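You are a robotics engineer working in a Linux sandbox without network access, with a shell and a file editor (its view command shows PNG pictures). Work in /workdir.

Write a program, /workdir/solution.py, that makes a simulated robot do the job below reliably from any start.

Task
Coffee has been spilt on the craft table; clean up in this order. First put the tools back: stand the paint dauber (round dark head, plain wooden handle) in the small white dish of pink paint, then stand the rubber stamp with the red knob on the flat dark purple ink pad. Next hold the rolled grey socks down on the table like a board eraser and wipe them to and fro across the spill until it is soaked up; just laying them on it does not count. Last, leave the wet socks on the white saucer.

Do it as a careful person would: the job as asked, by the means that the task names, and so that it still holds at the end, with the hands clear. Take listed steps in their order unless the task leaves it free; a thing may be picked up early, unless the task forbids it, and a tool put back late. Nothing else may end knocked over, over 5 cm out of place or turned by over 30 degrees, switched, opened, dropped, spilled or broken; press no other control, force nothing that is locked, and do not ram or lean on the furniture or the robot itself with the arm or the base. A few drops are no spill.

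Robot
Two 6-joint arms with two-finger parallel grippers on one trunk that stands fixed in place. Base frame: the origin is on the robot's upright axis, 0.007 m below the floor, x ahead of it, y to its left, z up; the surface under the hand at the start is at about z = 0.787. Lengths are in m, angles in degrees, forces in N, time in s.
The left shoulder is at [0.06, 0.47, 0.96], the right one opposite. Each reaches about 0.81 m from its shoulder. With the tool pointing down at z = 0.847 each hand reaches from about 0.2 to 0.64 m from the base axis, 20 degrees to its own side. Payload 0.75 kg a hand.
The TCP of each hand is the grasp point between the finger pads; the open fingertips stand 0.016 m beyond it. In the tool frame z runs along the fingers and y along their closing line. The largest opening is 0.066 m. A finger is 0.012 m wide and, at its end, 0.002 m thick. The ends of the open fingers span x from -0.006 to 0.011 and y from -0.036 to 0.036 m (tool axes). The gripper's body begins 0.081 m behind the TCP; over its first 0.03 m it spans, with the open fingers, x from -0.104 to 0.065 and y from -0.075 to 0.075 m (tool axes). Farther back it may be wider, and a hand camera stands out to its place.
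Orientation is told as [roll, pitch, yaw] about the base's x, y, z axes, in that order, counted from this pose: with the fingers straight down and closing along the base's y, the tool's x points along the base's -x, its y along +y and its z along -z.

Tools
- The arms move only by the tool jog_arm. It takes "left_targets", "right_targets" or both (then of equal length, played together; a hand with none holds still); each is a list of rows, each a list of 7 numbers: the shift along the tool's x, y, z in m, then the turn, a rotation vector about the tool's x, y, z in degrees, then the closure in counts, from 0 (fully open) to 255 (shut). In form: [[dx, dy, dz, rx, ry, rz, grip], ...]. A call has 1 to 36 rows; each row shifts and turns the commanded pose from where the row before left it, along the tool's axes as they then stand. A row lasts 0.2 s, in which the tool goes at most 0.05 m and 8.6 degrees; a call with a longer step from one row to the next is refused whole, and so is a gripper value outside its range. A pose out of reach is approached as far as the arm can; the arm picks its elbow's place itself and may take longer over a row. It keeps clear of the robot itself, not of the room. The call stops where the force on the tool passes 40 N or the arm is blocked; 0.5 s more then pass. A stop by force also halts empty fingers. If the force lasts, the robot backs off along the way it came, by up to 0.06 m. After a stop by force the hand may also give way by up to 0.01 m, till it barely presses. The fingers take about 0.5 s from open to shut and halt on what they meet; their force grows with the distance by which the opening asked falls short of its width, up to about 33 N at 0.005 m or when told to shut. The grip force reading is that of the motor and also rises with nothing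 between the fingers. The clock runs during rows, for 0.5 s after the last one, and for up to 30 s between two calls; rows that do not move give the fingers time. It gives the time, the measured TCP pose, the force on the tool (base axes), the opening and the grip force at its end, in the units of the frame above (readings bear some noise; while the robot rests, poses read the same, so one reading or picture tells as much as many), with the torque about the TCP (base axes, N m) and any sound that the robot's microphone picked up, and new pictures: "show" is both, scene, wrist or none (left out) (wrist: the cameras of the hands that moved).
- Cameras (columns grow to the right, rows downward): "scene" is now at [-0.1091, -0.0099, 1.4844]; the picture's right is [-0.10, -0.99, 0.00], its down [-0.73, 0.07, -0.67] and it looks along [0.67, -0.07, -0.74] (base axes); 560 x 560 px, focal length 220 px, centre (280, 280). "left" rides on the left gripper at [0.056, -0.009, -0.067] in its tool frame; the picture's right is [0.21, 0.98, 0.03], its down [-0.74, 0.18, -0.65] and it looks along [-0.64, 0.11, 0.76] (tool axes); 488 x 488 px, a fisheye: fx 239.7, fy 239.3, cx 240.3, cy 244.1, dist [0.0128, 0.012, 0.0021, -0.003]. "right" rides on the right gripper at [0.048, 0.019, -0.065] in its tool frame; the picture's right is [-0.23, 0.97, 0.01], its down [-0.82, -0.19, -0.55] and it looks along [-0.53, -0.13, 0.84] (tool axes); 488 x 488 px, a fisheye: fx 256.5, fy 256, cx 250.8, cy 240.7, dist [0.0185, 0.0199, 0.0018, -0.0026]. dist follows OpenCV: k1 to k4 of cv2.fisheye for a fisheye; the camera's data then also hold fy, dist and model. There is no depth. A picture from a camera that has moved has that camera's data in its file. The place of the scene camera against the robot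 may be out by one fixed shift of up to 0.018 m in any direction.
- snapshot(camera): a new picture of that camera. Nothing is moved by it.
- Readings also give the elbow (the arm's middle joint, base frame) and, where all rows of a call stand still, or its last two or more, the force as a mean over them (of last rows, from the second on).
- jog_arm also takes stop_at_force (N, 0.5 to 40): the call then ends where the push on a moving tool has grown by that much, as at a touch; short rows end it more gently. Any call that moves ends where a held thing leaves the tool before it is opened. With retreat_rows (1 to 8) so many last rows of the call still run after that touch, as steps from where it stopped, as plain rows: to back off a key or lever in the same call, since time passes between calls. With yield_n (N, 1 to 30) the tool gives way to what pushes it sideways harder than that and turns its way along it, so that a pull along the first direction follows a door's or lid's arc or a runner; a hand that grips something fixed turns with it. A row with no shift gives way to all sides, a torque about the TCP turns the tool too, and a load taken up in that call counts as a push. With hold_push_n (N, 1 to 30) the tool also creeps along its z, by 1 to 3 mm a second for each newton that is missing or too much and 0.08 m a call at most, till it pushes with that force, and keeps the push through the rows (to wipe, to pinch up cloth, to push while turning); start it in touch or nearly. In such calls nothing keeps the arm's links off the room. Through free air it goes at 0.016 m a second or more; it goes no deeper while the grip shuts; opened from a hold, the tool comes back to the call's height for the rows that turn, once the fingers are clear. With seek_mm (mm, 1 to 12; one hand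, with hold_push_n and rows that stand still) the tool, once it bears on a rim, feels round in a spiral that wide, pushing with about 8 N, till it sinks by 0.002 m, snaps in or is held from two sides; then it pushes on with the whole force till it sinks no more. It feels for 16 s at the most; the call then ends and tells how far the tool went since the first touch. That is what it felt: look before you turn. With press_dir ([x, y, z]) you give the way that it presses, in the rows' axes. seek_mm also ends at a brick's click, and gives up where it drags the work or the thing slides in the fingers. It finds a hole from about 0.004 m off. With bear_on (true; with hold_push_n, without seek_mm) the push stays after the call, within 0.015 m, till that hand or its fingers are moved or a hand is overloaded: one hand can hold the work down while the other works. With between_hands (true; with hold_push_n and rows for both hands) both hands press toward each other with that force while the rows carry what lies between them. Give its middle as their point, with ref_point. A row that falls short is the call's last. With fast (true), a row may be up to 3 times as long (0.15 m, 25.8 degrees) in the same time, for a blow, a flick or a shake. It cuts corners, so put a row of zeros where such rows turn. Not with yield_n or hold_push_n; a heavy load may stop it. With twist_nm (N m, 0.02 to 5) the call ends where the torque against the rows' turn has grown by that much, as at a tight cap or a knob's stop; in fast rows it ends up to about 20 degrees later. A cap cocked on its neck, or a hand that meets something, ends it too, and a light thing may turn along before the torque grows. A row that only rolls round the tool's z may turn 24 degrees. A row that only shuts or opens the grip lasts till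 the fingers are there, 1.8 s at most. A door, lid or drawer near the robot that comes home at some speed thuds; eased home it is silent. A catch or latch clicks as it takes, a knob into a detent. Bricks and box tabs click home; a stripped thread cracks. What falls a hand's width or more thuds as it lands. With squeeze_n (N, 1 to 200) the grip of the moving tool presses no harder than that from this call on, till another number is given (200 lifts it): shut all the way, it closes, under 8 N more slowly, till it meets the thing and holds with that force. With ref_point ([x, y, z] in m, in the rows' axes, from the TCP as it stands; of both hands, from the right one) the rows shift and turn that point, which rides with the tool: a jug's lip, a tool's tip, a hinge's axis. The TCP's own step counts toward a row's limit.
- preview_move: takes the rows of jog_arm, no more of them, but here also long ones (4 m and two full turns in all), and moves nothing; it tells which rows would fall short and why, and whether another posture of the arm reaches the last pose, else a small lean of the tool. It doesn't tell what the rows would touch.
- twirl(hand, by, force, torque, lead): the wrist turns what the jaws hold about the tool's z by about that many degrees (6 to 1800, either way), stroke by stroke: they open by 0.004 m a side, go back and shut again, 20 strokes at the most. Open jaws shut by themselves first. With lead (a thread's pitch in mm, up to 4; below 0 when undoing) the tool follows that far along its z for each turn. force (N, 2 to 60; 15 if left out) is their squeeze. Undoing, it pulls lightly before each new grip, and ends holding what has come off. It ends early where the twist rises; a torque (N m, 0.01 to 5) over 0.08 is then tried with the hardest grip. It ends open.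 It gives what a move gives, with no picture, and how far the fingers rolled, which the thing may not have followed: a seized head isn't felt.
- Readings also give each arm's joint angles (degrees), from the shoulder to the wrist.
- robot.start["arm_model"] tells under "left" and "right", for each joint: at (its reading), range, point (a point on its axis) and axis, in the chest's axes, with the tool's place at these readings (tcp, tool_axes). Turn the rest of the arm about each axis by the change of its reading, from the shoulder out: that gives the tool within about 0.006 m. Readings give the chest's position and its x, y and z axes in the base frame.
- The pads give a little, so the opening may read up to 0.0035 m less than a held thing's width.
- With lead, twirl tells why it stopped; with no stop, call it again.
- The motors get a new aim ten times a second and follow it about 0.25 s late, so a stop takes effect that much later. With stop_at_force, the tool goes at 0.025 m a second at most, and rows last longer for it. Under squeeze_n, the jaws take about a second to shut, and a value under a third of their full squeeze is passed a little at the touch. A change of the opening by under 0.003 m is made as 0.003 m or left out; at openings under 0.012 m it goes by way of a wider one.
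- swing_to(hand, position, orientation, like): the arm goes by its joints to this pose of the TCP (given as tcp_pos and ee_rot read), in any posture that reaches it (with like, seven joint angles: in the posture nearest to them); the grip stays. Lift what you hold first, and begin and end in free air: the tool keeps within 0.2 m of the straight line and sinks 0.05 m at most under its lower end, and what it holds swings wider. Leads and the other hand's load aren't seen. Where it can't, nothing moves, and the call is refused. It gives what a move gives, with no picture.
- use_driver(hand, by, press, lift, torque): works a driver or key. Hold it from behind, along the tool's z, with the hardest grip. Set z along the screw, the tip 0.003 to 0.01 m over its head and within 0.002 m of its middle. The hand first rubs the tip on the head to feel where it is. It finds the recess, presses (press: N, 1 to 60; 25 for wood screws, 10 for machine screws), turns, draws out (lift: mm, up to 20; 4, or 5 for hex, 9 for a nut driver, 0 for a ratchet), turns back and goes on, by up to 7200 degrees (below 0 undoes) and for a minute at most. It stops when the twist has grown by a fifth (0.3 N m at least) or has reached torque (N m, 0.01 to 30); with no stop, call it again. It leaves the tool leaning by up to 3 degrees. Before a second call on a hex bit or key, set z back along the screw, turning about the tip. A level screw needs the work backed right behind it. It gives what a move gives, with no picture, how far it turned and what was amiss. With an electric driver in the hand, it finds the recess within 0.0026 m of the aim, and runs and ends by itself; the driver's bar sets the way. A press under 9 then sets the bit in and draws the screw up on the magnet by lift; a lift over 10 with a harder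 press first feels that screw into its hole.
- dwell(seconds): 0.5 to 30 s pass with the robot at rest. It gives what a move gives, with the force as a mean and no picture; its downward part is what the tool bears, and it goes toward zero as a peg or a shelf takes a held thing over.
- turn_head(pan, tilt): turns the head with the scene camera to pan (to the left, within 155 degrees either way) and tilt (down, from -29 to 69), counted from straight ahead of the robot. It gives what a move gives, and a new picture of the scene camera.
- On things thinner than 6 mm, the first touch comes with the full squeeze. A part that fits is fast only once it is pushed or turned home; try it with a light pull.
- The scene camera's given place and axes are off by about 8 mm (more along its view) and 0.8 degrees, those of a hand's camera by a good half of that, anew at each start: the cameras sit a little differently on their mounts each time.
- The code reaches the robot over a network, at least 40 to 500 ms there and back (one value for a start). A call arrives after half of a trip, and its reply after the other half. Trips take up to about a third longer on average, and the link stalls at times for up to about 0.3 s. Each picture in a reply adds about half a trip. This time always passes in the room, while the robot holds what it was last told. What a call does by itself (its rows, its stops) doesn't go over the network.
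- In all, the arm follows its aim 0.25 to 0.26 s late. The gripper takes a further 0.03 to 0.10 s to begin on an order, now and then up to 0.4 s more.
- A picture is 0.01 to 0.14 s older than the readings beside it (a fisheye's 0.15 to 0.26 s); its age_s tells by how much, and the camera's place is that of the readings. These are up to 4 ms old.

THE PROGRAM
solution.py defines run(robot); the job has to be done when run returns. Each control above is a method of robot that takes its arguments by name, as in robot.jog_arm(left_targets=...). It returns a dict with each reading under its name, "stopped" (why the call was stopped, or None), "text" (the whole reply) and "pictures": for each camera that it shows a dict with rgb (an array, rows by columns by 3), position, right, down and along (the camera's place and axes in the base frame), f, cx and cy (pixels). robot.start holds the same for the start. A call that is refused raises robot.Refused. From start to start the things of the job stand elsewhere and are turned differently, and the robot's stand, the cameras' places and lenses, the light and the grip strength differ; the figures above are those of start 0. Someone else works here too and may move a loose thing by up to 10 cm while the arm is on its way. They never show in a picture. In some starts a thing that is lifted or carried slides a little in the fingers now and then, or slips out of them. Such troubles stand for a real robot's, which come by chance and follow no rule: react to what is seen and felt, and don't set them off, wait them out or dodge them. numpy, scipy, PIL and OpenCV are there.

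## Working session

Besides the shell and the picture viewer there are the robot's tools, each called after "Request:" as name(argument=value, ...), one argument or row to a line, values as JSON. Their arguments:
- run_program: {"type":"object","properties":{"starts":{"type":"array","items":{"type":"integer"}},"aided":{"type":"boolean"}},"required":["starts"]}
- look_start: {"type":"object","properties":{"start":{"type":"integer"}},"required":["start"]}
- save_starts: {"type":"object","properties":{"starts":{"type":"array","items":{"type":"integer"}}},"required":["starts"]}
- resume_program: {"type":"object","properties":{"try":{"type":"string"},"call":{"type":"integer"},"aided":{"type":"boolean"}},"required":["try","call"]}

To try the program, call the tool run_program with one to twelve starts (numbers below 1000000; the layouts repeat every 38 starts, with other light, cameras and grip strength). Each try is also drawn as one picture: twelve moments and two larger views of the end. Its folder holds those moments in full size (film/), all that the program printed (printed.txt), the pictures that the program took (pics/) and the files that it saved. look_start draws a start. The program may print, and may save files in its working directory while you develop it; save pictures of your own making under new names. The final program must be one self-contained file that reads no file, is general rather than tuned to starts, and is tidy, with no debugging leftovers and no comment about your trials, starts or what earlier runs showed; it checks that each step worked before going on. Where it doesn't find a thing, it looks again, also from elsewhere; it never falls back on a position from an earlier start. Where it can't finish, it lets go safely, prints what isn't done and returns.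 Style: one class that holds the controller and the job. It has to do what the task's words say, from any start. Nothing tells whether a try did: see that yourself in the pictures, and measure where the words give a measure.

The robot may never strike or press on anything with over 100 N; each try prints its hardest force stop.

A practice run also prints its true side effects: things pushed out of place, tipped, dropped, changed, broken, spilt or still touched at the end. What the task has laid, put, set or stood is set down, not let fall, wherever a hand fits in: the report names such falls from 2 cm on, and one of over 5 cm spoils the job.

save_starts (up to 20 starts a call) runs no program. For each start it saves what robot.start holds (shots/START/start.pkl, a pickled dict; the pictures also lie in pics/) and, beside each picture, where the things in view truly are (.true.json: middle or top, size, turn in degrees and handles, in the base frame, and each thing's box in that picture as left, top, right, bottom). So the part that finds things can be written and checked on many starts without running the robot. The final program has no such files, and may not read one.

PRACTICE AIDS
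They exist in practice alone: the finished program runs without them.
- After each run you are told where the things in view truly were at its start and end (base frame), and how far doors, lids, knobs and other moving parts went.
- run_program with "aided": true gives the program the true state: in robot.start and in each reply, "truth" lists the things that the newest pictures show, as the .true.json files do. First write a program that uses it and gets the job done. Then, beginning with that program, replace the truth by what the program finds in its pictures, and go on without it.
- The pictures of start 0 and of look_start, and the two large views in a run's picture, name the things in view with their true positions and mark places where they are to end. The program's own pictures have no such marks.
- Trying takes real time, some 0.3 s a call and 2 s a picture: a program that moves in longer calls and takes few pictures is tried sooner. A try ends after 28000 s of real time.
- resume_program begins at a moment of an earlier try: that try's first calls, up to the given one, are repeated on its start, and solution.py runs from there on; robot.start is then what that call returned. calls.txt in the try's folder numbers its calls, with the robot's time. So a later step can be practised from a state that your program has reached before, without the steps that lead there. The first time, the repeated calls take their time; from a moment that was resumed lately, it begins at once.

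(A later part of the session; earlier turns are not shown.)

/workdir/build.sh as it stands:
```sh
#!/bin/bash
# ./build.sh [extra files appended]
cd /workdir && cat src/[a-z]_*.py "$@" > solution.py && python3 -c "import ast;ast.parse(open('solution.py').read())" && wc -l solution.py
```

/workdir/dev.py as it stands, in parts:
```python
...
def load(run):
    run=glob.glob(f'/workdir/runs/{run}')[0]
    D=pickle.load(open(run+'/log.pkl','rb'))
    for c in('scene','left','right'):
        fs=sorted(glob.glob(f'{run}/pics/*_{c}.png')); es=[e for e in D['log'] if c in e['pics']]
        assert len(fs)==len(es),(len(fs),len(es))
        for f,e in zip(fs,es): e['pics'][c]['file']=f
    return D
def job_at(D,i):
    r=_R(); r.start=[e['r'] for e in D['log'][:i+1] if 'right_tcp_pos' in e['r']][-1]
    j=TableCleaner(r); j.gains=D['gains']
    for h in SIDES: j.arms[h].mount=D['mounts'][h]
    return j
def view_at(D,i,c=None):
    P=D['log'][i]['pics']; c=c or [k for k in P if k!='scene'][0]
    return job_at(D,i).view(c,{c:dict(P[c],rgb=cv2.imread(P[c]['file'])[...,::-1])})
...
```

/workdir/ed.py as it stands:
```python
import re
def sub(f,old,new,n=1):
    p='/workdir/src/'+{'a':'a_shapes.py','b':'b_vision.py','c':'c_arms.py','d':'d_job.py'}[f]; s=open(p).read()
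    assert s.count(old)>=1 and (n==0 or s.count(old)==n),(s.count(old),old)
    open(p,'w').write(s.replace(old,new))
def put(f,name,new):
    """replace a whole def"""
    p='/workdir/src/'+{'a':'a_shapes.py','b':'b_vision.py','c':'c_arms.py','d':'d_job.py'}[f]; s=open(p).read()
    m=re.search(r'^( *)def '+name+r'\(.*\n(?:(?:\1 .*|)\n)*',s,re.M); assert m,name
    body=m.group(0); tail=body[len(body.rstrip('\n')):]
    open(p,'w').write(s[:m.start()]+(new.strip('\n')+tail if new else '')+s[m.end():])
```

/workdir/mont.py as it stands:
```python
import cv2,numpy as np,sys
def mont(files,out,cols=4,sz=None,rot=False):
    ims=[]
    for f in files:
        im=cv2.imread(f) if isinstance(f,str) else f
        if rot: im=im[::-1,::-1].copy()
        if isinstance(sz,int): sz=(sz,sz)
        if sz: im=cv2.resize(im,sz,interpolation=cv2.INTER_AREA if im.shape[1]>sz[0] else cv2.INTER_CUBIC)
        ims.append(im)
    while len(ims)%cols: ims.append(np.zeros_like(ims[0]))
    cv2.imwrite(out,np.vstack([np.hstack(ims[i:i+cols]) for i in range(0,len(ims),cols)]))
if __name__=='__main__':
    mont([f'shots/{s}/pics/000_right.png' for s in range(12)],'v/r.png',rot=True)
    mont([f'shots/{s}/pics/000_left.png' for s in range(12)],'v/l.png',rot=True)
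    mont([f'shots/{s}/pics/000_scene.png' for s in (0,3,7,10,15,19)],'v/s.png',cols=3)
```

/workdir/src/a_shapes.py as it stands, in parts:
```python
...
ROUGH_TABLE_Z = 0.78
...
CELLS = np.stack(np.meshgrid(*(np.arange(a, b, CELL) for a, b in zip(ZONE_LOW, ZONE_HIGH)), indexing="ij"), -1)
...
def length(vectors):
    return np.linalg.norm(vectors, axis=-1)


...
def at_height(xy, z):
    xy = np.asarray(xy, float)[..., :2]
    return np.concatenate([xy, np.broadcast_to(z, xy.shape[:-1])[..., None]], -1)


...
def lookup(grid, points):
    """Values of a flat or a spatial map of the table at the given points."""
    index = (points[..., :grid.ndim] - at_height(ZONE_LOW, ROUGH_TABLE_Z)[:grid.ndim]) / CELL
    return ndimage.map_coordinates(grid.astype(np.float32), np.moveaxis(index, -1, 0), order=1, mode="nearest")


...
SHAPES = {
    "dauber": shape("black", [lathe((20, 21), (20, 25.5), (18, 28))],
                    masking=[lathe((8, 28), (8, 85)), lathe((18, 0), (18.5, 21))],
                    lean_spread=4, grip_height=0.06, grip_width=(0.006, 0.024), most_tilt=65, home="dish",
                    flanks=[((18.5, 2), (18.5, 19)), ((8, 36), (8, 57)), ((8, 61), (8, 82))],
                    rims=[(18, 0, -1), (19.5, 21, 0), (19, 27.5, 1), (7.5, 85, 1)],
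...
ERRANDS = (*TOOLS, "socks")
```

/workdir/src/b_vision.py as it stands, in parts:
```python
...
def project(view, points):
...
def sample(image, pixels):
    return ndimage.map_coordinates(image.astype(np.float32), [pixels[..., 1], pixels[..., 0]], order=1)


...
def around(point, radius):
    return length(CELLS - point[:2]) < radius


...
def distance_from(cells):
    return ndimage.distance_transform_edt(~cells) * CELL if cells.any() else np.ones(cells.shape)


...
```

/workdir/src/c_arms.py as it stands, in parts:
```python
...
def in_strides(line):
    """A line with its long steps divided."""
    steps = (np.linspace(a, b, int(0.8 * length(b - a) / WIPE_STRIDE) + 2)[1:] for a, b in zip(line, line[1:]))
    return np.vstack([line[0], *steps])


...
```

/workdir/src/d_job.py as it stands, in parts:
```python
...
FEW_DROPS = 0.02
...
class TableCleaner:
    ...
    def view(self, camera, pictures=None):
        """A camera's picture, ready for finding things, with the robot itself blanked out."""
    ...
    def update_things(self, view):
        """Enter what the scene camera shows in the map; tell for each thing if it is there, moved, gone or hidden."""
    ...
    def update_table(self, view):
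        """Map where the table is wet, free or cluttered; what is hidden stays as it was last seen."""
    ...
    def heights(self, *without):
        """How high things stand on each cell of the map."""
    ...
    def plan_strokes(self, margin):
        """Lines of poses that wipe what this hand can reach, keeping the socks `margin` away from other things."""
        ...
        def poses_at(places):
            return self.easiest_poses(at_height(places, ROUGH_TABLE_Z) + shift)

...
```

```bash
cd /workdir && cp -r src src_v4 && python - <<'E'
from ed import sub
sub('d','''# For each round of wiping: how far the socks keep from other things, and the share of the spill left that warrants it.
WIPE_ROUNDS = ((0.018, 0.005), (0.016, 0.002), (0.01, FEW_DROPS), (0.004, 0.05))''',
'''# For each round of wiping: the share of the spill left that warrants it, and the socks' gaps to the saucer and to all else.
WIPE_ROUNDS = ((0.005, 0.016, 0.018), (0.002, 0.003, 0.016), (FEW_DROPS, 0, 0.01), (0.05, -0.004, 0.004))''')
sub('d','''        self.wet = np.where(seen, coffee, self.wet) & (distance_from(self.spill) < 0.025)
''','''        self.wet = np.where(seen, coffee, self.wet)
        if "saucer" in self.things:
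            by_rim = around(self.things["saucer"].foot, SHAPES["saucer"].extent + 0.025)
            self.wet[by_rim] = sample(view.masks["coffee"], project(view, at_height(CELLS[by_rim], ROUGH_TABLE_Z))) > 0.5
        self.wet &= distance_from(self.spill) < 0.025
''')
sub('d','''"""Map where the table is wet, free or cluttered; what is hidden stays as it was last seen."""''',
'''"""Map where the table is wet, right up to the saucer's rim, free or cluttered; what is hidden stays as last seen."""''')
sub('d','''    def plan_strokes(self, margin):
        """Lines of poses that wipe what this hand can reach, keeping the socks `margin` away from other things."""''',
'''    def plan_strokes(self, saucer_gap, other_gap):
        """Lines of poses that wipe what this hand can reach while the socks keep these gaps; each begins on a roomy spot."""''')
sub('d','''        standing = self.heights("socks") > 0
        gaps = distance_from(standing) - distance_from(~standing)
''','''        gaps = np.minimum(signed_distance(self.heights("socks") > 0) - saucer_gap,
                          signed_distance(self.heights("socks", "saucer") > 0) - other_gap)
''')
sub('d','''.min(1), 0.03)
        allowed = clearance > margin''','''.min(1), 0.018)
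        allowed = clearance > 0''')
sub('d','''                    lead_in = piece[lookup(clearance, piece[:8]).round(3).argmax():0:-1]
                    strokes.append(poses_at(in_strides([*lead_in, *piece])))''','''                    touchdown = CELLS.reshape(-1, 2)[np.argmax(clearance - 0.35 * length(CELLS - piece[0]))]
                    strokes.append(poses_at(in_strides([touchdown, *piece])))''')
sub('d','self.wet.sum() > rounds[0][1] * self.spill.sum()','self.wet.sum() > rounds[0][0] * self.spill.sum()')
sub('d','self.plan_strokes(WIPE_ROUNDS[self.wiping_rounds[hand]][0])','self.plan_strokes(*WIPE_ROUNDS[self.wiping_rounds[hand]][1:])')
sub('b','''def largest_patch(cells):''','''def signed_distance(cells):
    return distance_from(cells) - distance_from(~cells)


def largest_patch(cells):''')
E
cat > t38.py <<'E'
# final wet count with the current source on logged runs
from dev import *
for pat in sys.argv[1:]:
  for run in sorted(glob.glob(f'runs/{pat}')):
    try: D=load(run[5:])
    except Exception: continue
    m=[x for x in D['maps'] if len(x)>2][-1]
    j=job_at(D,m[0]); _,j.wet,j.spill,j.clutter,j.free,j.things=m; j.lost=set(SHAPES)-set(j.things); j.at_home=set(ERRANDS)&set(j.things); j.wiping_begun=True
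    v=view_at(D,m[0],'scene'); j.update_things(v); j.update_table(v)
    print(run[5:],m[1].sum(),j.wet.sum(),end=' | ')
E
python t38.py '019*' '018*' '016*' 012_start95
```

```text
019_start115 0 0 | 019_start118 2 17 | 019_start122 0 0 | 019_start126 0 0 | 019_start51 0 0 | 019_start53 0 0 | 018_start115 0 0 | 018_start116 0 0 | 018_start118 1051 1077 | 018_start121 0 0 | 018_start122 0 0 | 018_start125 0 0 | 018_start126 0 0 | 018_start127 0 0 | 018_start128 0 0 | 018_start130 1 1 | 018_start131 0 0 | 018_start134 1 0 | 016_start20 3 3 | 016_start21 0 0 | 016_start22 0 0 | 016_start23 0 0 | 016_start24 0 0 | 016_start25 0 0 | 012_start95 0 0 | 
```

```bash
cd /workdir && ./build.sh debug_tail.py && awk 'length>130' src/*.py
```

```text
1524 solution.py
```

Request:
run_program(
  starts=[118,156,60,57,58,62,160,59],
  aided=true,
)

```text
start 118: the program ran to its end; ended at 231 s after 108 calls; force stops 0; side effects: none; picture: runs/020_start118/film.png
truly, at the start (base frame, m): paint dauber middle [0.44, -0.21, 0.816], turned 173.0 degrees; dish of pink paint middle [0.494, -0.004, 0.786], turned 6.0 degrees; rubber stamp middle [0.533, -0.166, 0.81], turned -118.0 degrees; ink pad middle [0.417, 0.14, 0.781], turned 98.0 degrees; rolled socks middle [0.301, -0.474, 0.799], turned 62.0 degrees; saucer middle [0.299, 0.053, 0.784], turned -110.0 degrees; label maker print button middle [0.469, -0.385, 0.813], slid to -0.0 (shut 0.0, open 0.003); label maker m key middle [0.487, -0.402, 0.813], slid to -0.0 (shut 0.0, open 0.003); label maker n key middle [0.502, -0.391, 0.813], slid to -0.0 (shut 0.0, open 0.003); label maker l key middle [0.478, -0.435, 0.813], slid to -0.0 (shut 0.0, open 0.003); label maker k key middle [0.493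, -0.424, 0.813], slid to -0.0 (shut 0.0, open 0.003); label maker b key middle [0.516, -0.38, 0.813], slid to -0.0 (shut 0.0, open 0.003); label maker j key middle [0.507, -0.413, 0.813], slid to -0.0 (shut 0.0, open 0.003); label maker clear button middle [0.533, -0.338, 0.813], slid to -0.0 (shut 0.0, open 0.003); label maker v key middle [0.531, -0.369, 0.813], slid to -0.0 (shut 0.0, open 0.003); label maker p key middle [0.484, -0.457, 0.813], slid to -0.0 (shut 0.0, open 0.003)
truly, at the end (base frame, m): paint dauber middle [0.49, -0.007, 0.822], turned -178.0 degrees; dish of pink paint middle [0.494, -0.004, 0.786], turned 6.0 degrees; rubber stamp middle [0.419, 0.138, 0.825], turned -150.0 degrees; ink pad middle [0.418, 0.141, 0.781], turned 98.0 degrees; rolled socks middle [0.297, 0.048, 0.809], turned 154.0 degrees; saucer middle [0.299, 0.053, 0.784], turned -110.0 degrees; label maker l key middle [0.478, -0.435, 0.813], slid to -0.0 (shut 0.0, open 0.003); label maker p key middle [0.484, -0.457, 0.813], slid to -0.0 (shut 0.0, open 0.003); label maker print button middle [0.469, -0.385, 0.813], slid to -0.0 (shut 0.0, open 0.003); label maker k key middle [0.493, -0.424, 0.813], slid to -0.0 (shut 0.0, open 0.003); label maker o key middle [0.498, -0.446, 0.813], slid to -0.0 (shut 0.0, open 0.003); label maker m key middle [0.487, -0.402, 0.813], slid to -0.0 (shut 0.0, open 0.003); plywood door sign middle [0.337, 0.597, 0.78], turned -90.0 degrees; label maker i key middle [0.512, -0.435, 0.813], slid to -0.0 (shut 0.0, open 0.003); label maker j key middle [0.507, -0.413, 0.813], slid to -0.0 (shut 0.0, open 0.003); label maker n key middle [0.502, -0.391, 0.813], slid to -0.0 (shut 0.0, open 0.003)
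truly, parts that move: label maker print button slides from 0 (shut) to 3 (open) mm: -0 at the start, -0 to -0 on the way, -0 at the end; label maker m key slides from 0 (shut) to 3 (open) mm: -0 at the start, -0 to -0 on the way, -0 at the end; label maker n key slides from 0 (shut) to 3 (open) mm: -0 at the start, -0 to -0 on the way, -0 at the end; label maker l key slides from 0 (shut) to 3 (open) mm: -0 at the start, -0 to -0 on the way, -0 at the end; label maker k key slides from 0 (shut) to 3 (open) mm: -0 at the start, -0 to -0 on the way, -0 at the end; label maker b key slides from 0 (shut) to 3 (open) mm: -0 at the start, -0 to -0 on the way, -0 at the end; label maker j key slides from 0 (shut) to 3 (open) mm: -0 at the start, -0 to -0 on the way, -0 at the end; label maker clear button slides from 0 (shut) to 3 (open) mm: -0 at the start, -0 to -0 on the way, -0 at the end
Done.

start 156: the program ran to its end; ended at 210 s after 90 calls; force stops 0; side effects: none; picture: runs/020_start156/film.png
truly, at the start (base frame, m): paint dauber middle [0.44, -0.21, 0.816], turned 173.0 degrees; dish of pink paint middle [0.494, -0.004, 0.786], turned 6.0 degrees; rubber stamp middle [0.533, -0.166, 0.81], turned -118.0 degrees; ink pad middle [0.417, 0.14, 0.781], turned 98.0 degrees; rolled socks middle [0.301, -0.474, 0.799], turned 62.0 degrees; saucer middle [0.299, 0.053, 0.784], turned -110.0 degrees; ticket in a laminating pouch middle [0.52, 0.166, 0.774], turned 180.0 degrees; label maker print button middle [0.469, -0.385, 0.813], slid to -0.0 (shut 0.0, open 0.003); label maker clear button middle [0.533, -0.338, 0.813], slid to -0.0 (shut 0.0, open 0.003); label maker m key middle [0.487, -0.402, 0.813], slid to -0.0 (shut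 0.0, open 0.003); label maker n key middle [0.502, -0.391, 0.813], slid to -0.0 (shut 0.0, open 0.003); label maker b key middle [0.516, -0.38, 0.813], slid to -0.0 (shut 0.0, open 0.003); label maker v key middle [0.531, -0.369, 0.813], slid to -0.0 (shut 0.0, open 0.003); label maker c key middle [0.545, -0.359, 0.813], slid to -0.0 (shut 0.0, open 0.003); label maker l key middle [0.478, -0.435, 0.813], slid to -0.0 (shut 0.0, open 0.003); label maker k key middle [0.493, -0.424, 0.813], slid to -0.0 (shut 0.0, open 0.003)
truly, at the end (base frame, m): paint dauber middle [0.494, -0.003, 0.822], turned -176.0 degrees; dish of pink paint middle [0.494, -0.004, 0.786], turned 6.0 degrees; rubber stamp middle [0.42, 0.142, 0.825], turned -150.0 degrees; ink pad middle [0.417, 0.14, 0.781], turned 98.0 degrees; rolled socks middle [0.3, 0.056, 0.811], turned 153.0 degrees; saucer middle [0.3, 0.056, 0.784], turned -110.0 degrees; label maker l key middle [0.478, -0.435, 0.813], slid to -0.0 (shut 0.0, open 0.003); label maker p key middle [0.484, -0.457, 0.813], slid to -0.0 (shut 0.0, open 0.003); label maker print button middle [0.469, -0.385, 0.813], slid to -0.0 (shut 0.0, open 0.003); label maker k key middle [0.493, -0.424, 0.813], slid to -0.0 (shut 0.0, open 0.003); label maker o key middle [0.498, -0.446, 0.813], slid to -0.0 (shut 0.0, open 0.003); label maker m key middle [0.487, -0.402, 0.813], slid to -0.0 (shut 0.0, open 0.003); plywood door sign middle [0.337, 0.597, 0.78], turned -90.0 degrees; label maker i key middle [0.512, -0.435, 0.813], slid to -0.0 (shut 0.0, open 0.003); label maker j key middle [0.507, -0.413, 0.813], slid to -0.0 (shut 0.0, open 0.003); label maker n key middle [0.502, -0.391, 0.813], slid to -0.0 (shut 0.0, open 0.003)
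truly, parts that move: label maker print button slides from 0 (shut) to 3 (open) mm: -0 at the start, -0 to -0 on the way, -0 at the end; label maker clear button slides from 0 (shut) to 3 (open) mm: -0 at the start, -0 to -0 on the way, -0 at the end; label maker m key slides from 0 (shut) to 3 (open) mm: -0 at the start, -0 to -0 on the way, -0 at the end; label maker n key slides from 0 (shut) to 3 (open) mm: -0 at the start, -0 to -0 on the way, -0 at the end; label maker b key slides from 0 (shut) to 3 (open) mm: -0 at the start, -0 to -0 on the way, -0 at the end; label maker v key slides from 0 (shut) to 3 (open) mm: -0 at the start, -0 to -0 on the way, -0 at the end; label maker c key slides from 0 (shut) to 3 (open) mm: -0 at the start, -0 to -0 on the way, -0 at the end; label maker l key slides from 0 (shut) to 3 (open) mm: -0 at the start, -0 to -0 on the way, -0 at the end
Done.

start 60: the program ran to its end; ended at 318 s after 155 calls; force stops 0; side effects: none; picture: runs/020_start60/film.png
truly, at the start (base frame, m): paint dauber middle [0.583, -0.132, 0.815], turned -102.0 degrees; dish of pink paint middle [0.583, 0.018, 0.785], turned 3.0 degrees; rubber stamp middle [0.511, -0.179, 0.809], turned 82.0 degrees; ink pad middle [0.401, 0.216, 0.78], turned 159.0 degrees; rolled socks middle [0.342, -0.406, 0.798], turned 65.0 degrees; saucer middle [0.34, 0.063, 0.783], turned 87.0 degrees; label maker a key middle [0.524, -0.36, 0.811], slid to -0.0 (shut 0.0, open 0.003); label maker z key middle [0.51, -0.378, 0.811], slid to -0.0 (shut 0.0, open 0.003); label maker q key middle [0.538, -0.342, 0.811], slid to -0.0 (shut 0.0, open 0.003); label maker s key middle [0.533, -0.376, 0.811], slid to -0.0 (shut 0.0, open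 0.003); label maker w key middle [0.547, -0.358, 0.811], slid to -0.0 (shut 0.0, open 0.003); label maker x key middle [0.519, -0.394, 0.811], slid to -0.0 (shut 0.0, open 0.003); label maker power switch middle [0.583, -0.325, 0.815], slid to 0.0 (shut 0.0, open 0.014); label maker d key middle [0.542, -0.391, 0.811], slid to -0.0 (shut 0.0, open 0.003); label maker e key middle [0.556, -0.373, 0.811], slid to -0.0 (shut 0.0, open 0.003); label maker c key middle [0.528, -0.409, 0.811], slid to -0.0 (shut 0.0, open 0.003)
truly, at the end (base frame, m): paint dauber middle [0.584, 0.018, 0.82], turned -52.0 degrees; dish of pink paint middle [0.583, 0.018, 0.785], turned 3.0 degrees; rubber stamp middle [0.408, 0.216, 0.824], turned 136.0 degrees; ink pad middle [0.401, 0.215, 0.78], turned 159.0 degrees; rolled socks middle [0.346, 0.07, 0.808], turned 152.0 degrees; saucer middle [0.343, 0.065, 0.783], turned 89.0 degrees; plywood door sign middle [0.375, 0.598, 0.779], turned -88.0 degrees; label maker clear button middle [0.505, -0.418, 0.811], slid to -0.0 (shut 0.0, open 0.003); label maker z key middle [0.51, -0.378, 0.811], slid to -0.0 (shut 0.0, open 0.003); label maker x key middle [0.519, -0.394, 0.811], slid to -0.0 (shut 0.0, open 0.003); label maker c key middle [0.528, -0.409, 0.811], slid to -0.0 (shut 0.0, open 0.003); label maker v key middle [0.536, -0.425, 0.811], slid to -0.0 (shut 0.0, open 0.003); label maker print button middle [0.544, -0.488, 0.811], slid to -0.0 (shut 0.0, open 0.003); label maker b key middle [0.545, -0.441, 0.811], slid to -0.0 (shut 0.0, open 0.003); label maker a key middle [0.524, -0.36, 0.811], slid to -0.0 (shut 0.0, open 0.003); label maker s key middle [0.533, -0.376, 0.811], slid to -0.0 (shut 0.0, open 0.003)
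truly, parts that move: label maker a key slides from 0 (shut) to 3 (open) mm: -0 at the start, -0 to -0 on the way, -0 at the end; label maker z key slides from 0 (shut) to 3 (open) mm: -0 at the start, -0 to -0 on the way, -0 at the end; label maker q key slides from 0 (shut) to 3 (open) mm: -0 at the start, -0 to -0 on the way, -0 at the end; label maker s key slides from 0 (shut) to 3 (open) mm: -0 at the start, -0 to -0 on the way, -0 at the end; label maker w key slides from 0 (shut) to 3 (open) mm: -0 at the start, -0 to -0 on the way, -0 at the end; label maker x key slides from 0 (shut) to 3 (open) mm: -0 at the start, -0 to -0 on the way, -0 at the end; label maker power switch slides from 0 (shut) to 14 (open) mm: 0 at the start, 0 to 0 on the way, 0 at the end; label maker d key slides from 0 (shut) to 3 (open) mm: -0 at the start, -0 to -0 on the way, -0 at the end
Done.

start 57: the program ran to its end; ended at 289 s after 114 calls; force stops 0; side effects: none; picture: runs/020_start57/film.png
truly, at the start (base frame, m): paint dauber middle [0.55, -0.087, 0.823], turned -121.0 degrees; dish of pink paint middle [0.578, 0.026, 0.793], turned -141.0 degrees; rubber stamp middle [0.538, -0.264, 0.817], turned 19.0 degrees; ink pad middle [0.473, 0.24, 0.789], turned -89.0 degrees; rolled socks middle [0.498, -0.213, 0.806], turned -63.0 degrees; saucer middle [0.379, 0.085, 0.79], turned 100.0 degrees; label maker z key middle [0.569, -0.344, 0.82], slid to -0.0 (shut 0.0, open 0.003); label maker clear button middle [0.556, -0.383, 0.82], slid to -0.0 (shut 0.0, open 0.003); label maker x key middle [0.574, -0.361, 0.82], slid to -0.0 (shut 0.0, open 0.003); label maker q key middle [0.605, -0.315, 0.82], slid to -0.0 (shut 0.0, open 0.003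); label maker c key middle [0.579, -0.379, 0.82], slid to -0.0 (shut 0.0, open 0.003); label maker d key middle [0.597, -0.364, 0.82], slid to -0.0 (shut 0.0, open 0.003); label maker v key middle [0.585, -0.396, 0.82], slid to -0.0 (shut 0.0, open 0.003); label maker f key middle [0.602, -0.381, 0.82], slid to -0.0 (shut 0.0, open 0.003); label maker b key middle [0.59, -0.413, 0.82], slid to -0.0 (shut 0.0, open 0.003); label maker power switch middle [0.651, -0.308, 0.823], slid to 0.0 (shut 0.0, open 0.014)
truly, at the end (base frame, m): paint dauber middle [0.577, 0.025, 0.829], turned -70.0 degrees; dish of pink paint middle [0.578, 0.026, 0.793], turned -141.0 degrees; rubber stamp middle [0.478, 0.246, 0.832], turned -159.0 degrees; ink pad middle [0.473, 0.24, 0.789], turned -89.0 degrees; rolled socks middle [0.388, 0.099, 0.816], turned -26.0 degrees; saucer middle [0.383, 0.092, 0.79], turned 106.0 degrees; plywood door sign middle [0.334, 0.604, 0.787], turned -83.0 degrees; coaster with a transfer middle [0.498, 0.583, 0.783], turned -80.0 degrees; label maker clear button middle [0.555, -0.384, 0.82], slid to -0.0 (shut 0.0, open 0.003); label maker print button middle [0.579, -0.46, 0.82], slid to -0.0 (shut 0.0, open 0.003); label maker v key middle [0.585, -0.397, 0.82], slid to -0.0 (shut 0.0, open 0.003); label maker c key middle [0.579, -0.38, 0.82], slid to -0.0 (shut 0.0, open 0.003); label maker b key middle [0.59, -0.414, 0.82], slid to -0.0 (shut 0.0, open 0.003); label maker x key middle [0.574, -0.363, 0.82], slid to -0.0 (shut 0.0, open 0.003); label maker n key middle [0.595, -0.431, 0.82], slid to -0.0 (shut 0.0, open 0.003); badge blank with its print middle [0.566, 0.49, 0.783], turned -164.0 degrees
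truly, parts that move: label maker z key slides from 0 (shut) to 3 (open) mm: -0 at the start, -0 to -0 on the way, -0 at the end; label maker clear button slides from 0 (shut) to 3 (open) mm: -0 at the start, -0 to -0 on the way, -0 at the end; label maker x key slides from 0 (shut) to 3 (open) mm: -0 at the start, -0 to -0 on the way, -0 at the end; label maker q key slides from 0 (shut) to 3 (open) mm: -0 at the start, -0 to -0 on the way, -0 at the end; label maker c key slides from 0 (shut) to 3 (open) mm: -0 at the start, -0 to -0 on the way, -0 at the end; label maker d key slides from 0 (shut) to 3 (open) mm: -0 at the start, -0 to -0 on the way, -0 at the end; label maker v key slides from 0 (shut) to 3 (open) mm: -0 at the start, -0 to -0 on the way, -0 at the end; label maker f key slides from 0 (shut) to 3 (open) mm: -0 at the start, -0 to -0 on the way, -0 at the end
Done.

start 58: the program ran to its end; ended at 335 s after 173 calls; force stops 0; side effects: none; picture: runs/020_start58/film.png
truly, at the start (base frame, m): paint dauber middle [0.471, -0.104, 0.822], turned 66.0 degrees; dish of pink paint middle [0.47, 0.102, 0.792], turned -177.0 degrees; rubber stamp middle [0.554, -0.111, 0.815], turned 116.0 degrees; ink pad middle [0.491, 0.236, 0.787], turned 83.0 degrees; rolled socks middle [0.383, -0.18, 0.804], turned 46.0 degrees; saucer middle [0.349, 0.22, 0.789], turned 88.0 degrees; ticket in a laminating pouch middle [0.581, 0.264, 0.78], turned -174.0 degrees; label maker q key middle [0.576, -0.304, 0.818], slid to -0.0 (shut 0.0, open 0.003); badge blank with its print middle [0.545, 0.43, 0.782], turned 111.0 degrees; label maker power switch middle [0.606, -0.268, 0.821], slid to 0.0 (shut 0.0, open 0.014); label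 maker a key middle [0.572, -0.327, 0.818], slid to -0.0 (shut 0.0, open 0.003)
truly, at the end (base frame, m): paint dauber middle [0.473, 0.099, 0.827], turned 29.0 degrees; dish of pink paint middle [0.47, 0.102, 0.792], turned -177.0 degrees; rubber stamp middle [0.495, 0.235, 0.831], turned 168.0 degrees; ink pad middle [0.492, 0.235, 0.787], turned 83.0 degrees; rolled socks middle [0.35, 0.221, 0.816], turned -125.0 degrees; saucer middle [0.349, 0.22, 0.789], turned 88.0 degrees; plywood door sign middle [0.352, 0.673, 0.785], turned -84.0 degrees; badge blank with its print middle [0.545, 0.43, 0.782], turned 111.0 degrees; label maker clear button middle [0.584, -0.387, 0.818], slid to -0.0 (shut 0.0, open 0.003); yarn ball middle [0.594, -0.536, 0.814], turned 41.0 degrees; label maker x key middle [0.584, -0.359, 0.818], slid to -0.0 (shut 0.0, open 0.003); badge blank with its print middle [0.566, 0.554, 0.782], turned 177.0 degrees; coaster with a transfer middle [0.516, 0.65, 0.781], turned -81.0 degrees; label maker c key middle [0.599, -0.369, 0.818], slid to -0.0 (shut 0.0, open 0.003); label maker v key middle [0.614, -0.378, 0.818], slid to -0.0 (shut 0.0, open 0.003); label maker d key middle [0.603, -0.346, 0.818], slid to -0.0 (shut 0.0, open 0.003)
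truly, parts that move: label maker q key slides from 0 (shut) to 3 (open) mm: -0 at the start, -0 to -0 on the way, -0 at the end; label maker power switch slides from 0 (shut) to 14 (open) mm: 0 at the start, 0 to 0 on the way, 0 at the end; label maker a key slides from 0 (shut) to 3 (open) mm: -0 at the start, -0 to -0 on the way, -0 at the end; label maker clear button slides from 0 (shut) to 3 (open) mm: -0 at the start, -0 to -0 on the way, -0 at the end; label maker z key slides from 0 (shut) to 3 (open) mm: -0 at the start, -0 to -0 on the way, -0 at the end; label maker x key slides from 0 (shut) to 3 (open) mm: -0 at the start, -0 to -0 on the way, -0 at the end; label maker c key slides from 0 (shut) to 3 (open) mm: -0 at the start, -0 to -0 on the way, -0 at the end; label maker s key slides from 0 (shut) to 3 (open) mm: -0 at the start, -0 to -0 on the way, -0 at the end
Done.

start 62: the program ran to its end; ended at 288 s after 133 calls; force stops 0; side effects: none; picture: runs/020_start62/film.png
truly, at the start (base frame, m): paint dauber middle [0.498, -0.209, 0.819], turned -1.0 degrees; dish of pink paint middle [0.53, -0.025, 0.789], turned 93.0 degrees; rubber stamp middle [0.566, -0.151, 0.812], turned -164.0 degrees; ink pad middle [0.439, 0.152, 0.784], turned 79.0 degrees; rolled socks middle [0.292, -0.238, 0.801], turned 168.0 degrees; saucer middle [0.313, 0.192, 0.786], turned 165.0 degrees; label maker a key middle [0.496, -0.32, 0.815], slid to -0.0 (shut 0.0, open 0.003); label maker z key middle [0.481, -0.338, 0.815], slid to -0.0 (shut 0.0, open 0.003); label maker q key middle [0.51, -0.303, 0.815], slid to -0.0 (shut 0.0, open 0.003); label maker s key middle [0.504, -0.336, 0.815], slid to -0.0 (shut 0.0, open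 0.003); label maker x key middle [0.489, -0.354, 0.815], slid to -0.0 (shut 0.0, open 0.003); label maker w key middle [0.518, -0.319, 0.815], slid to -0.0 (shut 0.0, open 0.003); label maker clear button middle [0.475, -0.378, 0.815], slid to -0.0 (shut 0.0, open 0.003); label maker power switch middle [0.555, -0.287, 0.818], slid to 0.0 (shut 0.0, open 0.014); label maker d key middle [0.512, -0.352, 0.815], slid to -0.0 (shut 0.0, open 0.003); label maker e key middle [0.527, -0.335, 0.815], slid to -0.0 (shut 0.0, open 0.003)
truly, at the end (base frame, m): paint dauber middle [0.526, -0.024, 0.824], turned 11.0 degrees; dish of pink paint middle [0.53, -0.025, 0.789], turned 93.0 degrees; rubber stamp middle [0.441, 0.157, 0.827], turned 163.0 degrees; ink pad middle [0.439, 0.153, 0.784], turned 79.0 degrees; rolled socks middle [0.319, 0.196, 0.811], turned -140.0 degrees; saucer middle [0.313, 0.192, 0.786], turned 165.0 degrees; label maker print button middle [0.511, -0.449, 0.815], slid to -0.0 (shut 0.0, open 0.003); label maker b key middle [0.514, -0.402, 0.815], slid to -0.0 (shut 0.0, open 0.003); plywood door sign middle [0.356, 0.63, 0.782], turned -89.0 degrees; label maker n key middle [0.522, -0.418, 0.815], slid to -0.0 (shut 0.0, open 0.003); label maker m key middle [0.53, -0.434, 0.815], slid to -0.0 (shut 0.0, open 0.003); label maker g key middle [0.528, -0.384, 0.815], slid to -0.0 (shut 0.0, open 0.003); label maker h key middle [0.536, -0.4, 0.815], slid to -0.0 (shut 0.0, open 0.003); label maker j key middle [0.545, -0.416, 0.815], slid to -0.0 (shut 0.0, open 0.003); label maker k key middle [0.553, -0.433, 0.815], slid to -0.0 (shut 0.0, open 0.003); badge blank with its print middle [0.523, 0.493, 0.779], turned -179.0 degrees
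truly, parts that move: label maker a key slides from 0 (shut) to 3 (open) mm: -0 at the start, -0 to -0 on the way, -0 at the end; label maker z key slides from 0 (shut) to 3 (open) mm: -0 at the start, -0 to -0 on the way, -0 at the end; label maker q key slides from 0 (shut) to 3 (open) mm: -0 at the start, -0 to -0 on the way, -0 at the end; label maker s key slides from 0 (shut) to 3 (open) mm: -0 at the start, -0 to -0 on the way, -0 at the end; label maker x key slides from 0 (shut) to 3 (open) mm: -0 at the start, -0 to -0 on the way, -0 at the end; label maker w key slides from 0 (shut) to 3 (open) mm: -0 at the start, -0 to -0 on the way, -0 at the end; label maker clear button slides from 0 (shut) to 3 (open) mm: -0 at the start, -0 to -0 on the way, -0 at the end; label maker power switch slides from 0 (shut) to 14 (open) mm: 0 at the start, 0 to 0 on the way, 0 at the end
Done.

start 160: the program ran to its end; ended at 269 s after 133 calls; force stops 0; side effects: none; picture: runs/020_start160/film.png
truly, at the start (base frame, m): paint dauber middle [0.537, -0.087, 0.824], turned 172.0 degrees; dish of pink paint middle [0.469, 0.026, 0.794], turned 156.0 degrees; rubber stamp middle [0.439, -0.226, 0.818], turned 79.0 degrees; ink pad middle [0.466, 0.151, 0.789], turned 76.0 degrees; rolled socks middle [0.265, -0.3, 0.807], turned -157.0 degrees; saucer middle [0.328, 0.158, 0.791], turned -17.0 degrees; label maker q key middle [0.479, -0.36, 0.82], slid to -0.0 (shut 0.0, open 0.003); label maker a key middle [0.468, -0.38, 0.82], slid to -0.0 (shut 0.0, open 0.003); label maker w key middle [0.49, -0.374, 0.82], slid to -0.0 (shut 0.0, open 0.003); label maker z key middle [0.457, -0.4, 0.82], slid to -0.0 (shut 0.0, open 0.003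); label maker s key middle [0.479, -0.394, 0.82], slid to -0.0 (shut 0.0, open 0.003); label maker e key middle [0.501, -0.388, 0.82], slid to -0.0 (shut 0.0, open 0.003); label maker x key middle [0.468, -0.414, 0.82], slid to -0.0 (shut 0.0, open 0.003); label maker d key middle [0.49, -0.408, 0.82], slid to -0.0 (shut 0.0, open 0.003); label maker r key middle [0.512, -0.402, 0.82], slid to -0.0 (shut 0.0, open 0.003); label maker c key middle [0.479, -0.428, 0.82], slid to -0.0 (shut 0.0, open 0.003)
truly, at the end (base frame, m): paint dauber middle [0.466, 0.026, 0.829], turned -173.0 degrees; dish of pink paint middle [0.469, 0.026, 0.794], turned 156.0 degrees; rubber stamp middle [0.466, 0.149, 0.833], turned 138.0 degrees; ink pad middle [0.466, 0.15, 0.789], turned 76.0 degrees; rolled socks middle [0.322, 0.167, 0.819], turned 157.0 degrees; saucer middle [0.328, 0.16, 0.791], turned -17.0 degrees; label maker clear button middle [0.459, -0.44, 0.82], slid to -0.0 (shut 0.0, open 0.003); label maker z key middle [0.457, -0.4, 0.82], slid to -0.0 (shut 0.0, open 0.003); label maker x key middle [0.468, -0.414, 0.82], slid to -0.0 (shut 0.0, open 0.003); label maker c key middle [0.479, -0.428, 0.82], slid to -0.0 (shut 0.0, open 0.003); label maker v key middle [0.49, -0.442, 0.82], slid to -0.0 (shut 0.0, open 0.003); label maker s key middle [0.479, -0.394, 0.82], slid to -0.0 (shut 0.0, open 0.003); label maker b key middle [0.501, -0.456, 0.82], slid to -0.0 (shut 0.0, open 0.003); label maker d key middle [0.49, -0.408, 0.82], slid to -0.0 (shut 0.0, open 0.003); label maker f key middle [0.501, -0.422, 0.82], slid to -0.0 (shut 0.0, open 0.003); label maker print button middle [0.508, -0.503, 0.82], slid to -0.0 (shut 0.0, open 0.003)
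truly, parts that move: label maker q key slides from 0 (shut) to 3 (open) mm: -0 at the start, -0 to -0 on the way, -0 at the end; label maker a key slides from 0 (shut) to 3 (open) mm: -0 at the start, -0 to -0 on the way, -0 at the end; label maker w key slides from 0 (shut) to 3 (open) mm: -0 at the start, -0 to -0 on the way, -0 at the end; label maker z key slides from 0 (shut) to 3 (open) mm: -0 at the start, -0 to -0 on the way, -0 at the end; label maker s key slides from 0 (shut) to 3 (open) mm: -0 at the start, -0 to -0 on the way, -0 at the end; label maker e key slides from 0 (shut) to 3 (open) mm: -0 at the start, -0 to -0 on the way, -0 at the end; label maker x key slides from 0 (shut) to 3 (open) mm: -0 at the start, -0 to -0 on the way, -0 at the end; label maker d key slides from 0 (shut) to 3 (open) mm: -0 at the start, -0 to -0 on the way, -0 at the end
Done.

start 59: the program ran to its end; ended at 171 s after 40 calls; force stops 0; side effects: dauber tipped; picture: runs/020_start59/film.png
truly, at the start (base frame, m): paint dauber middle [0.606, -0.1, 0.825], turned 14.0 degrees; dish of pink paint middle [0.566, 0.064, 0.795], turned 33.0 degrees; rubber stamp middle [0.503, -0.089, 0.819], turned -87.0 degrees; ink pad middle [0.484, 0.15, 0.791], turned 82.0 degrees; rolled socks middle [0.442, -0.446, 0.808], turned -155.0 degrees; saucer middle [0.334, 0.189, 0.793], turned 104.0 degrees; ticket in a laminating pouch middle [0.563, 0.206, 0.783], turned -176.0 degrees; label maker z key middle [0.561, -0.279, 0.822], slid to -0.0 (shut 0.0, open 0.003); label maker a key middle [0.577, -0.263, 0.822], slid to -0.0 (shut 0.0, open 0.003); label maker clear button middle [0.551, -0.319, 0.822], slid to -0.0 (shut 0.0, open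 0.003); label maker x key middle [0.568, -0.296, 0.822], slid to -0.0 (shut 0.0, open 0.003); badge blank with its print middle [0.552, 0.34, 0.785], turned 151.0 degrees; label maker power switch middle [0.639, -0.234, 0.825], slid to 0.0 (shut 0.0, open 0.014); label maker print button middle [0.581, -0.393, 0.822], slid to -0.0 (shut 0.0, open 0.003); label maker middle [0.662, -0.347, 0.8], turned -68.0 degrees; badge blank with its print middle [0.519, 0.43, 0.785], turned 172.0 degrees
truly, at the end (base frame, m): paint dauber middle [0.753, 0.005, 0.803], turned -172.0 degrees; dish of pink paint middle [0.566, 0.064, 0.795], turned 33.0 degrees; rubber stamp middle [0.503, -0.089, 0.819], turned -87.0 degrees; ink pad middle [0.484, 0.15, 0.791], turned 82.0 degrees; rolled socks middle [0.442, -0.446, 0.808], turned -155.0 degrees; saucer middle [0.334, 0.189, 0.793], turned 104.0 degrees; plywood door sign middle [0.348, 0.621, 0.789], turned -86.0 degrees; badge blank with its print middle [0.519, 0.43, 0.785], turned 172.0 degrees; coaster with a transfer middle [0.51, 0.593, 0.785], turned -83.0 degrees; label maker print button middle [0.581, -0.393, 0.822], slid to -0.0 (shut 0.0, open 0.003); label maker n key middle [0.595, -0.362, 0.822], slid to -0.0 (shut 0.0, open 0.003); label maker m key middle [0.602, -0.379, 0.822], slid to -0.0 (shut 0.0, open 0.003); label maker b key middle [0.588, -0.346, 0.822], slid to -0.0 (shut 0.0, open 0.003); badge blank with its print middle [0.585, 0.483, 0.785], turned -165.0 degrees; badge blank with its print middle [0.552, 0.34, 0.785], turned 151.0 degrees; label maker j key middle [0.618, -0.363, 0.822], slid to -0.0 (shut 0.0, open 0.003)
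truly, parts that move: label maker z key slides from 0 (shut) to 3 (open) mm: -0 at the start, -0 to -0 on the way, -0 at the end; label maker a key slides from 0 (shut) to 3 (open) mm: -0 at the start, -0 to -0 on the way, -0 at the end; label maker clear button slides from 0 (shut) to 3 (open) mm: -0 at the start, -0 to -0 on the way, -0 at the end; label maker x key slides from 0 (shut) to 3 (open) mm: -0 at the start, -0 to -0 on the way, -0 at the end; label maker power switch slides from 0 (shut) to 14 (open) mm: 0 at the start, 0 to 0 on the way, 0 at the end; label maker print button slides from 0 (shut) to 3 (open) mm: -0 at the start, -0 to -0 on the way, -0 at the end; label maker q key slides from 0 (shut) to 3 (open) mm: -0 at the start, -0 to -0 on the way, -0 at the end; label maker w key slides from 0 (shut) to 3 (open) mm: -0 at the start, -0 to -0 on the way, -0 at the end
dauber: it slipped out of the fingers
dauber: the dauber was not found
dauber: the hand's camera does not show the dauber where it was expected
dauber: the hand's camera does not show the dauber where it was expected
dauber: the dauber was not found
Not done: the dauber not on the dish; the stamp not on the pad; the socks not on the saucer; the coffee not soaked up
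```

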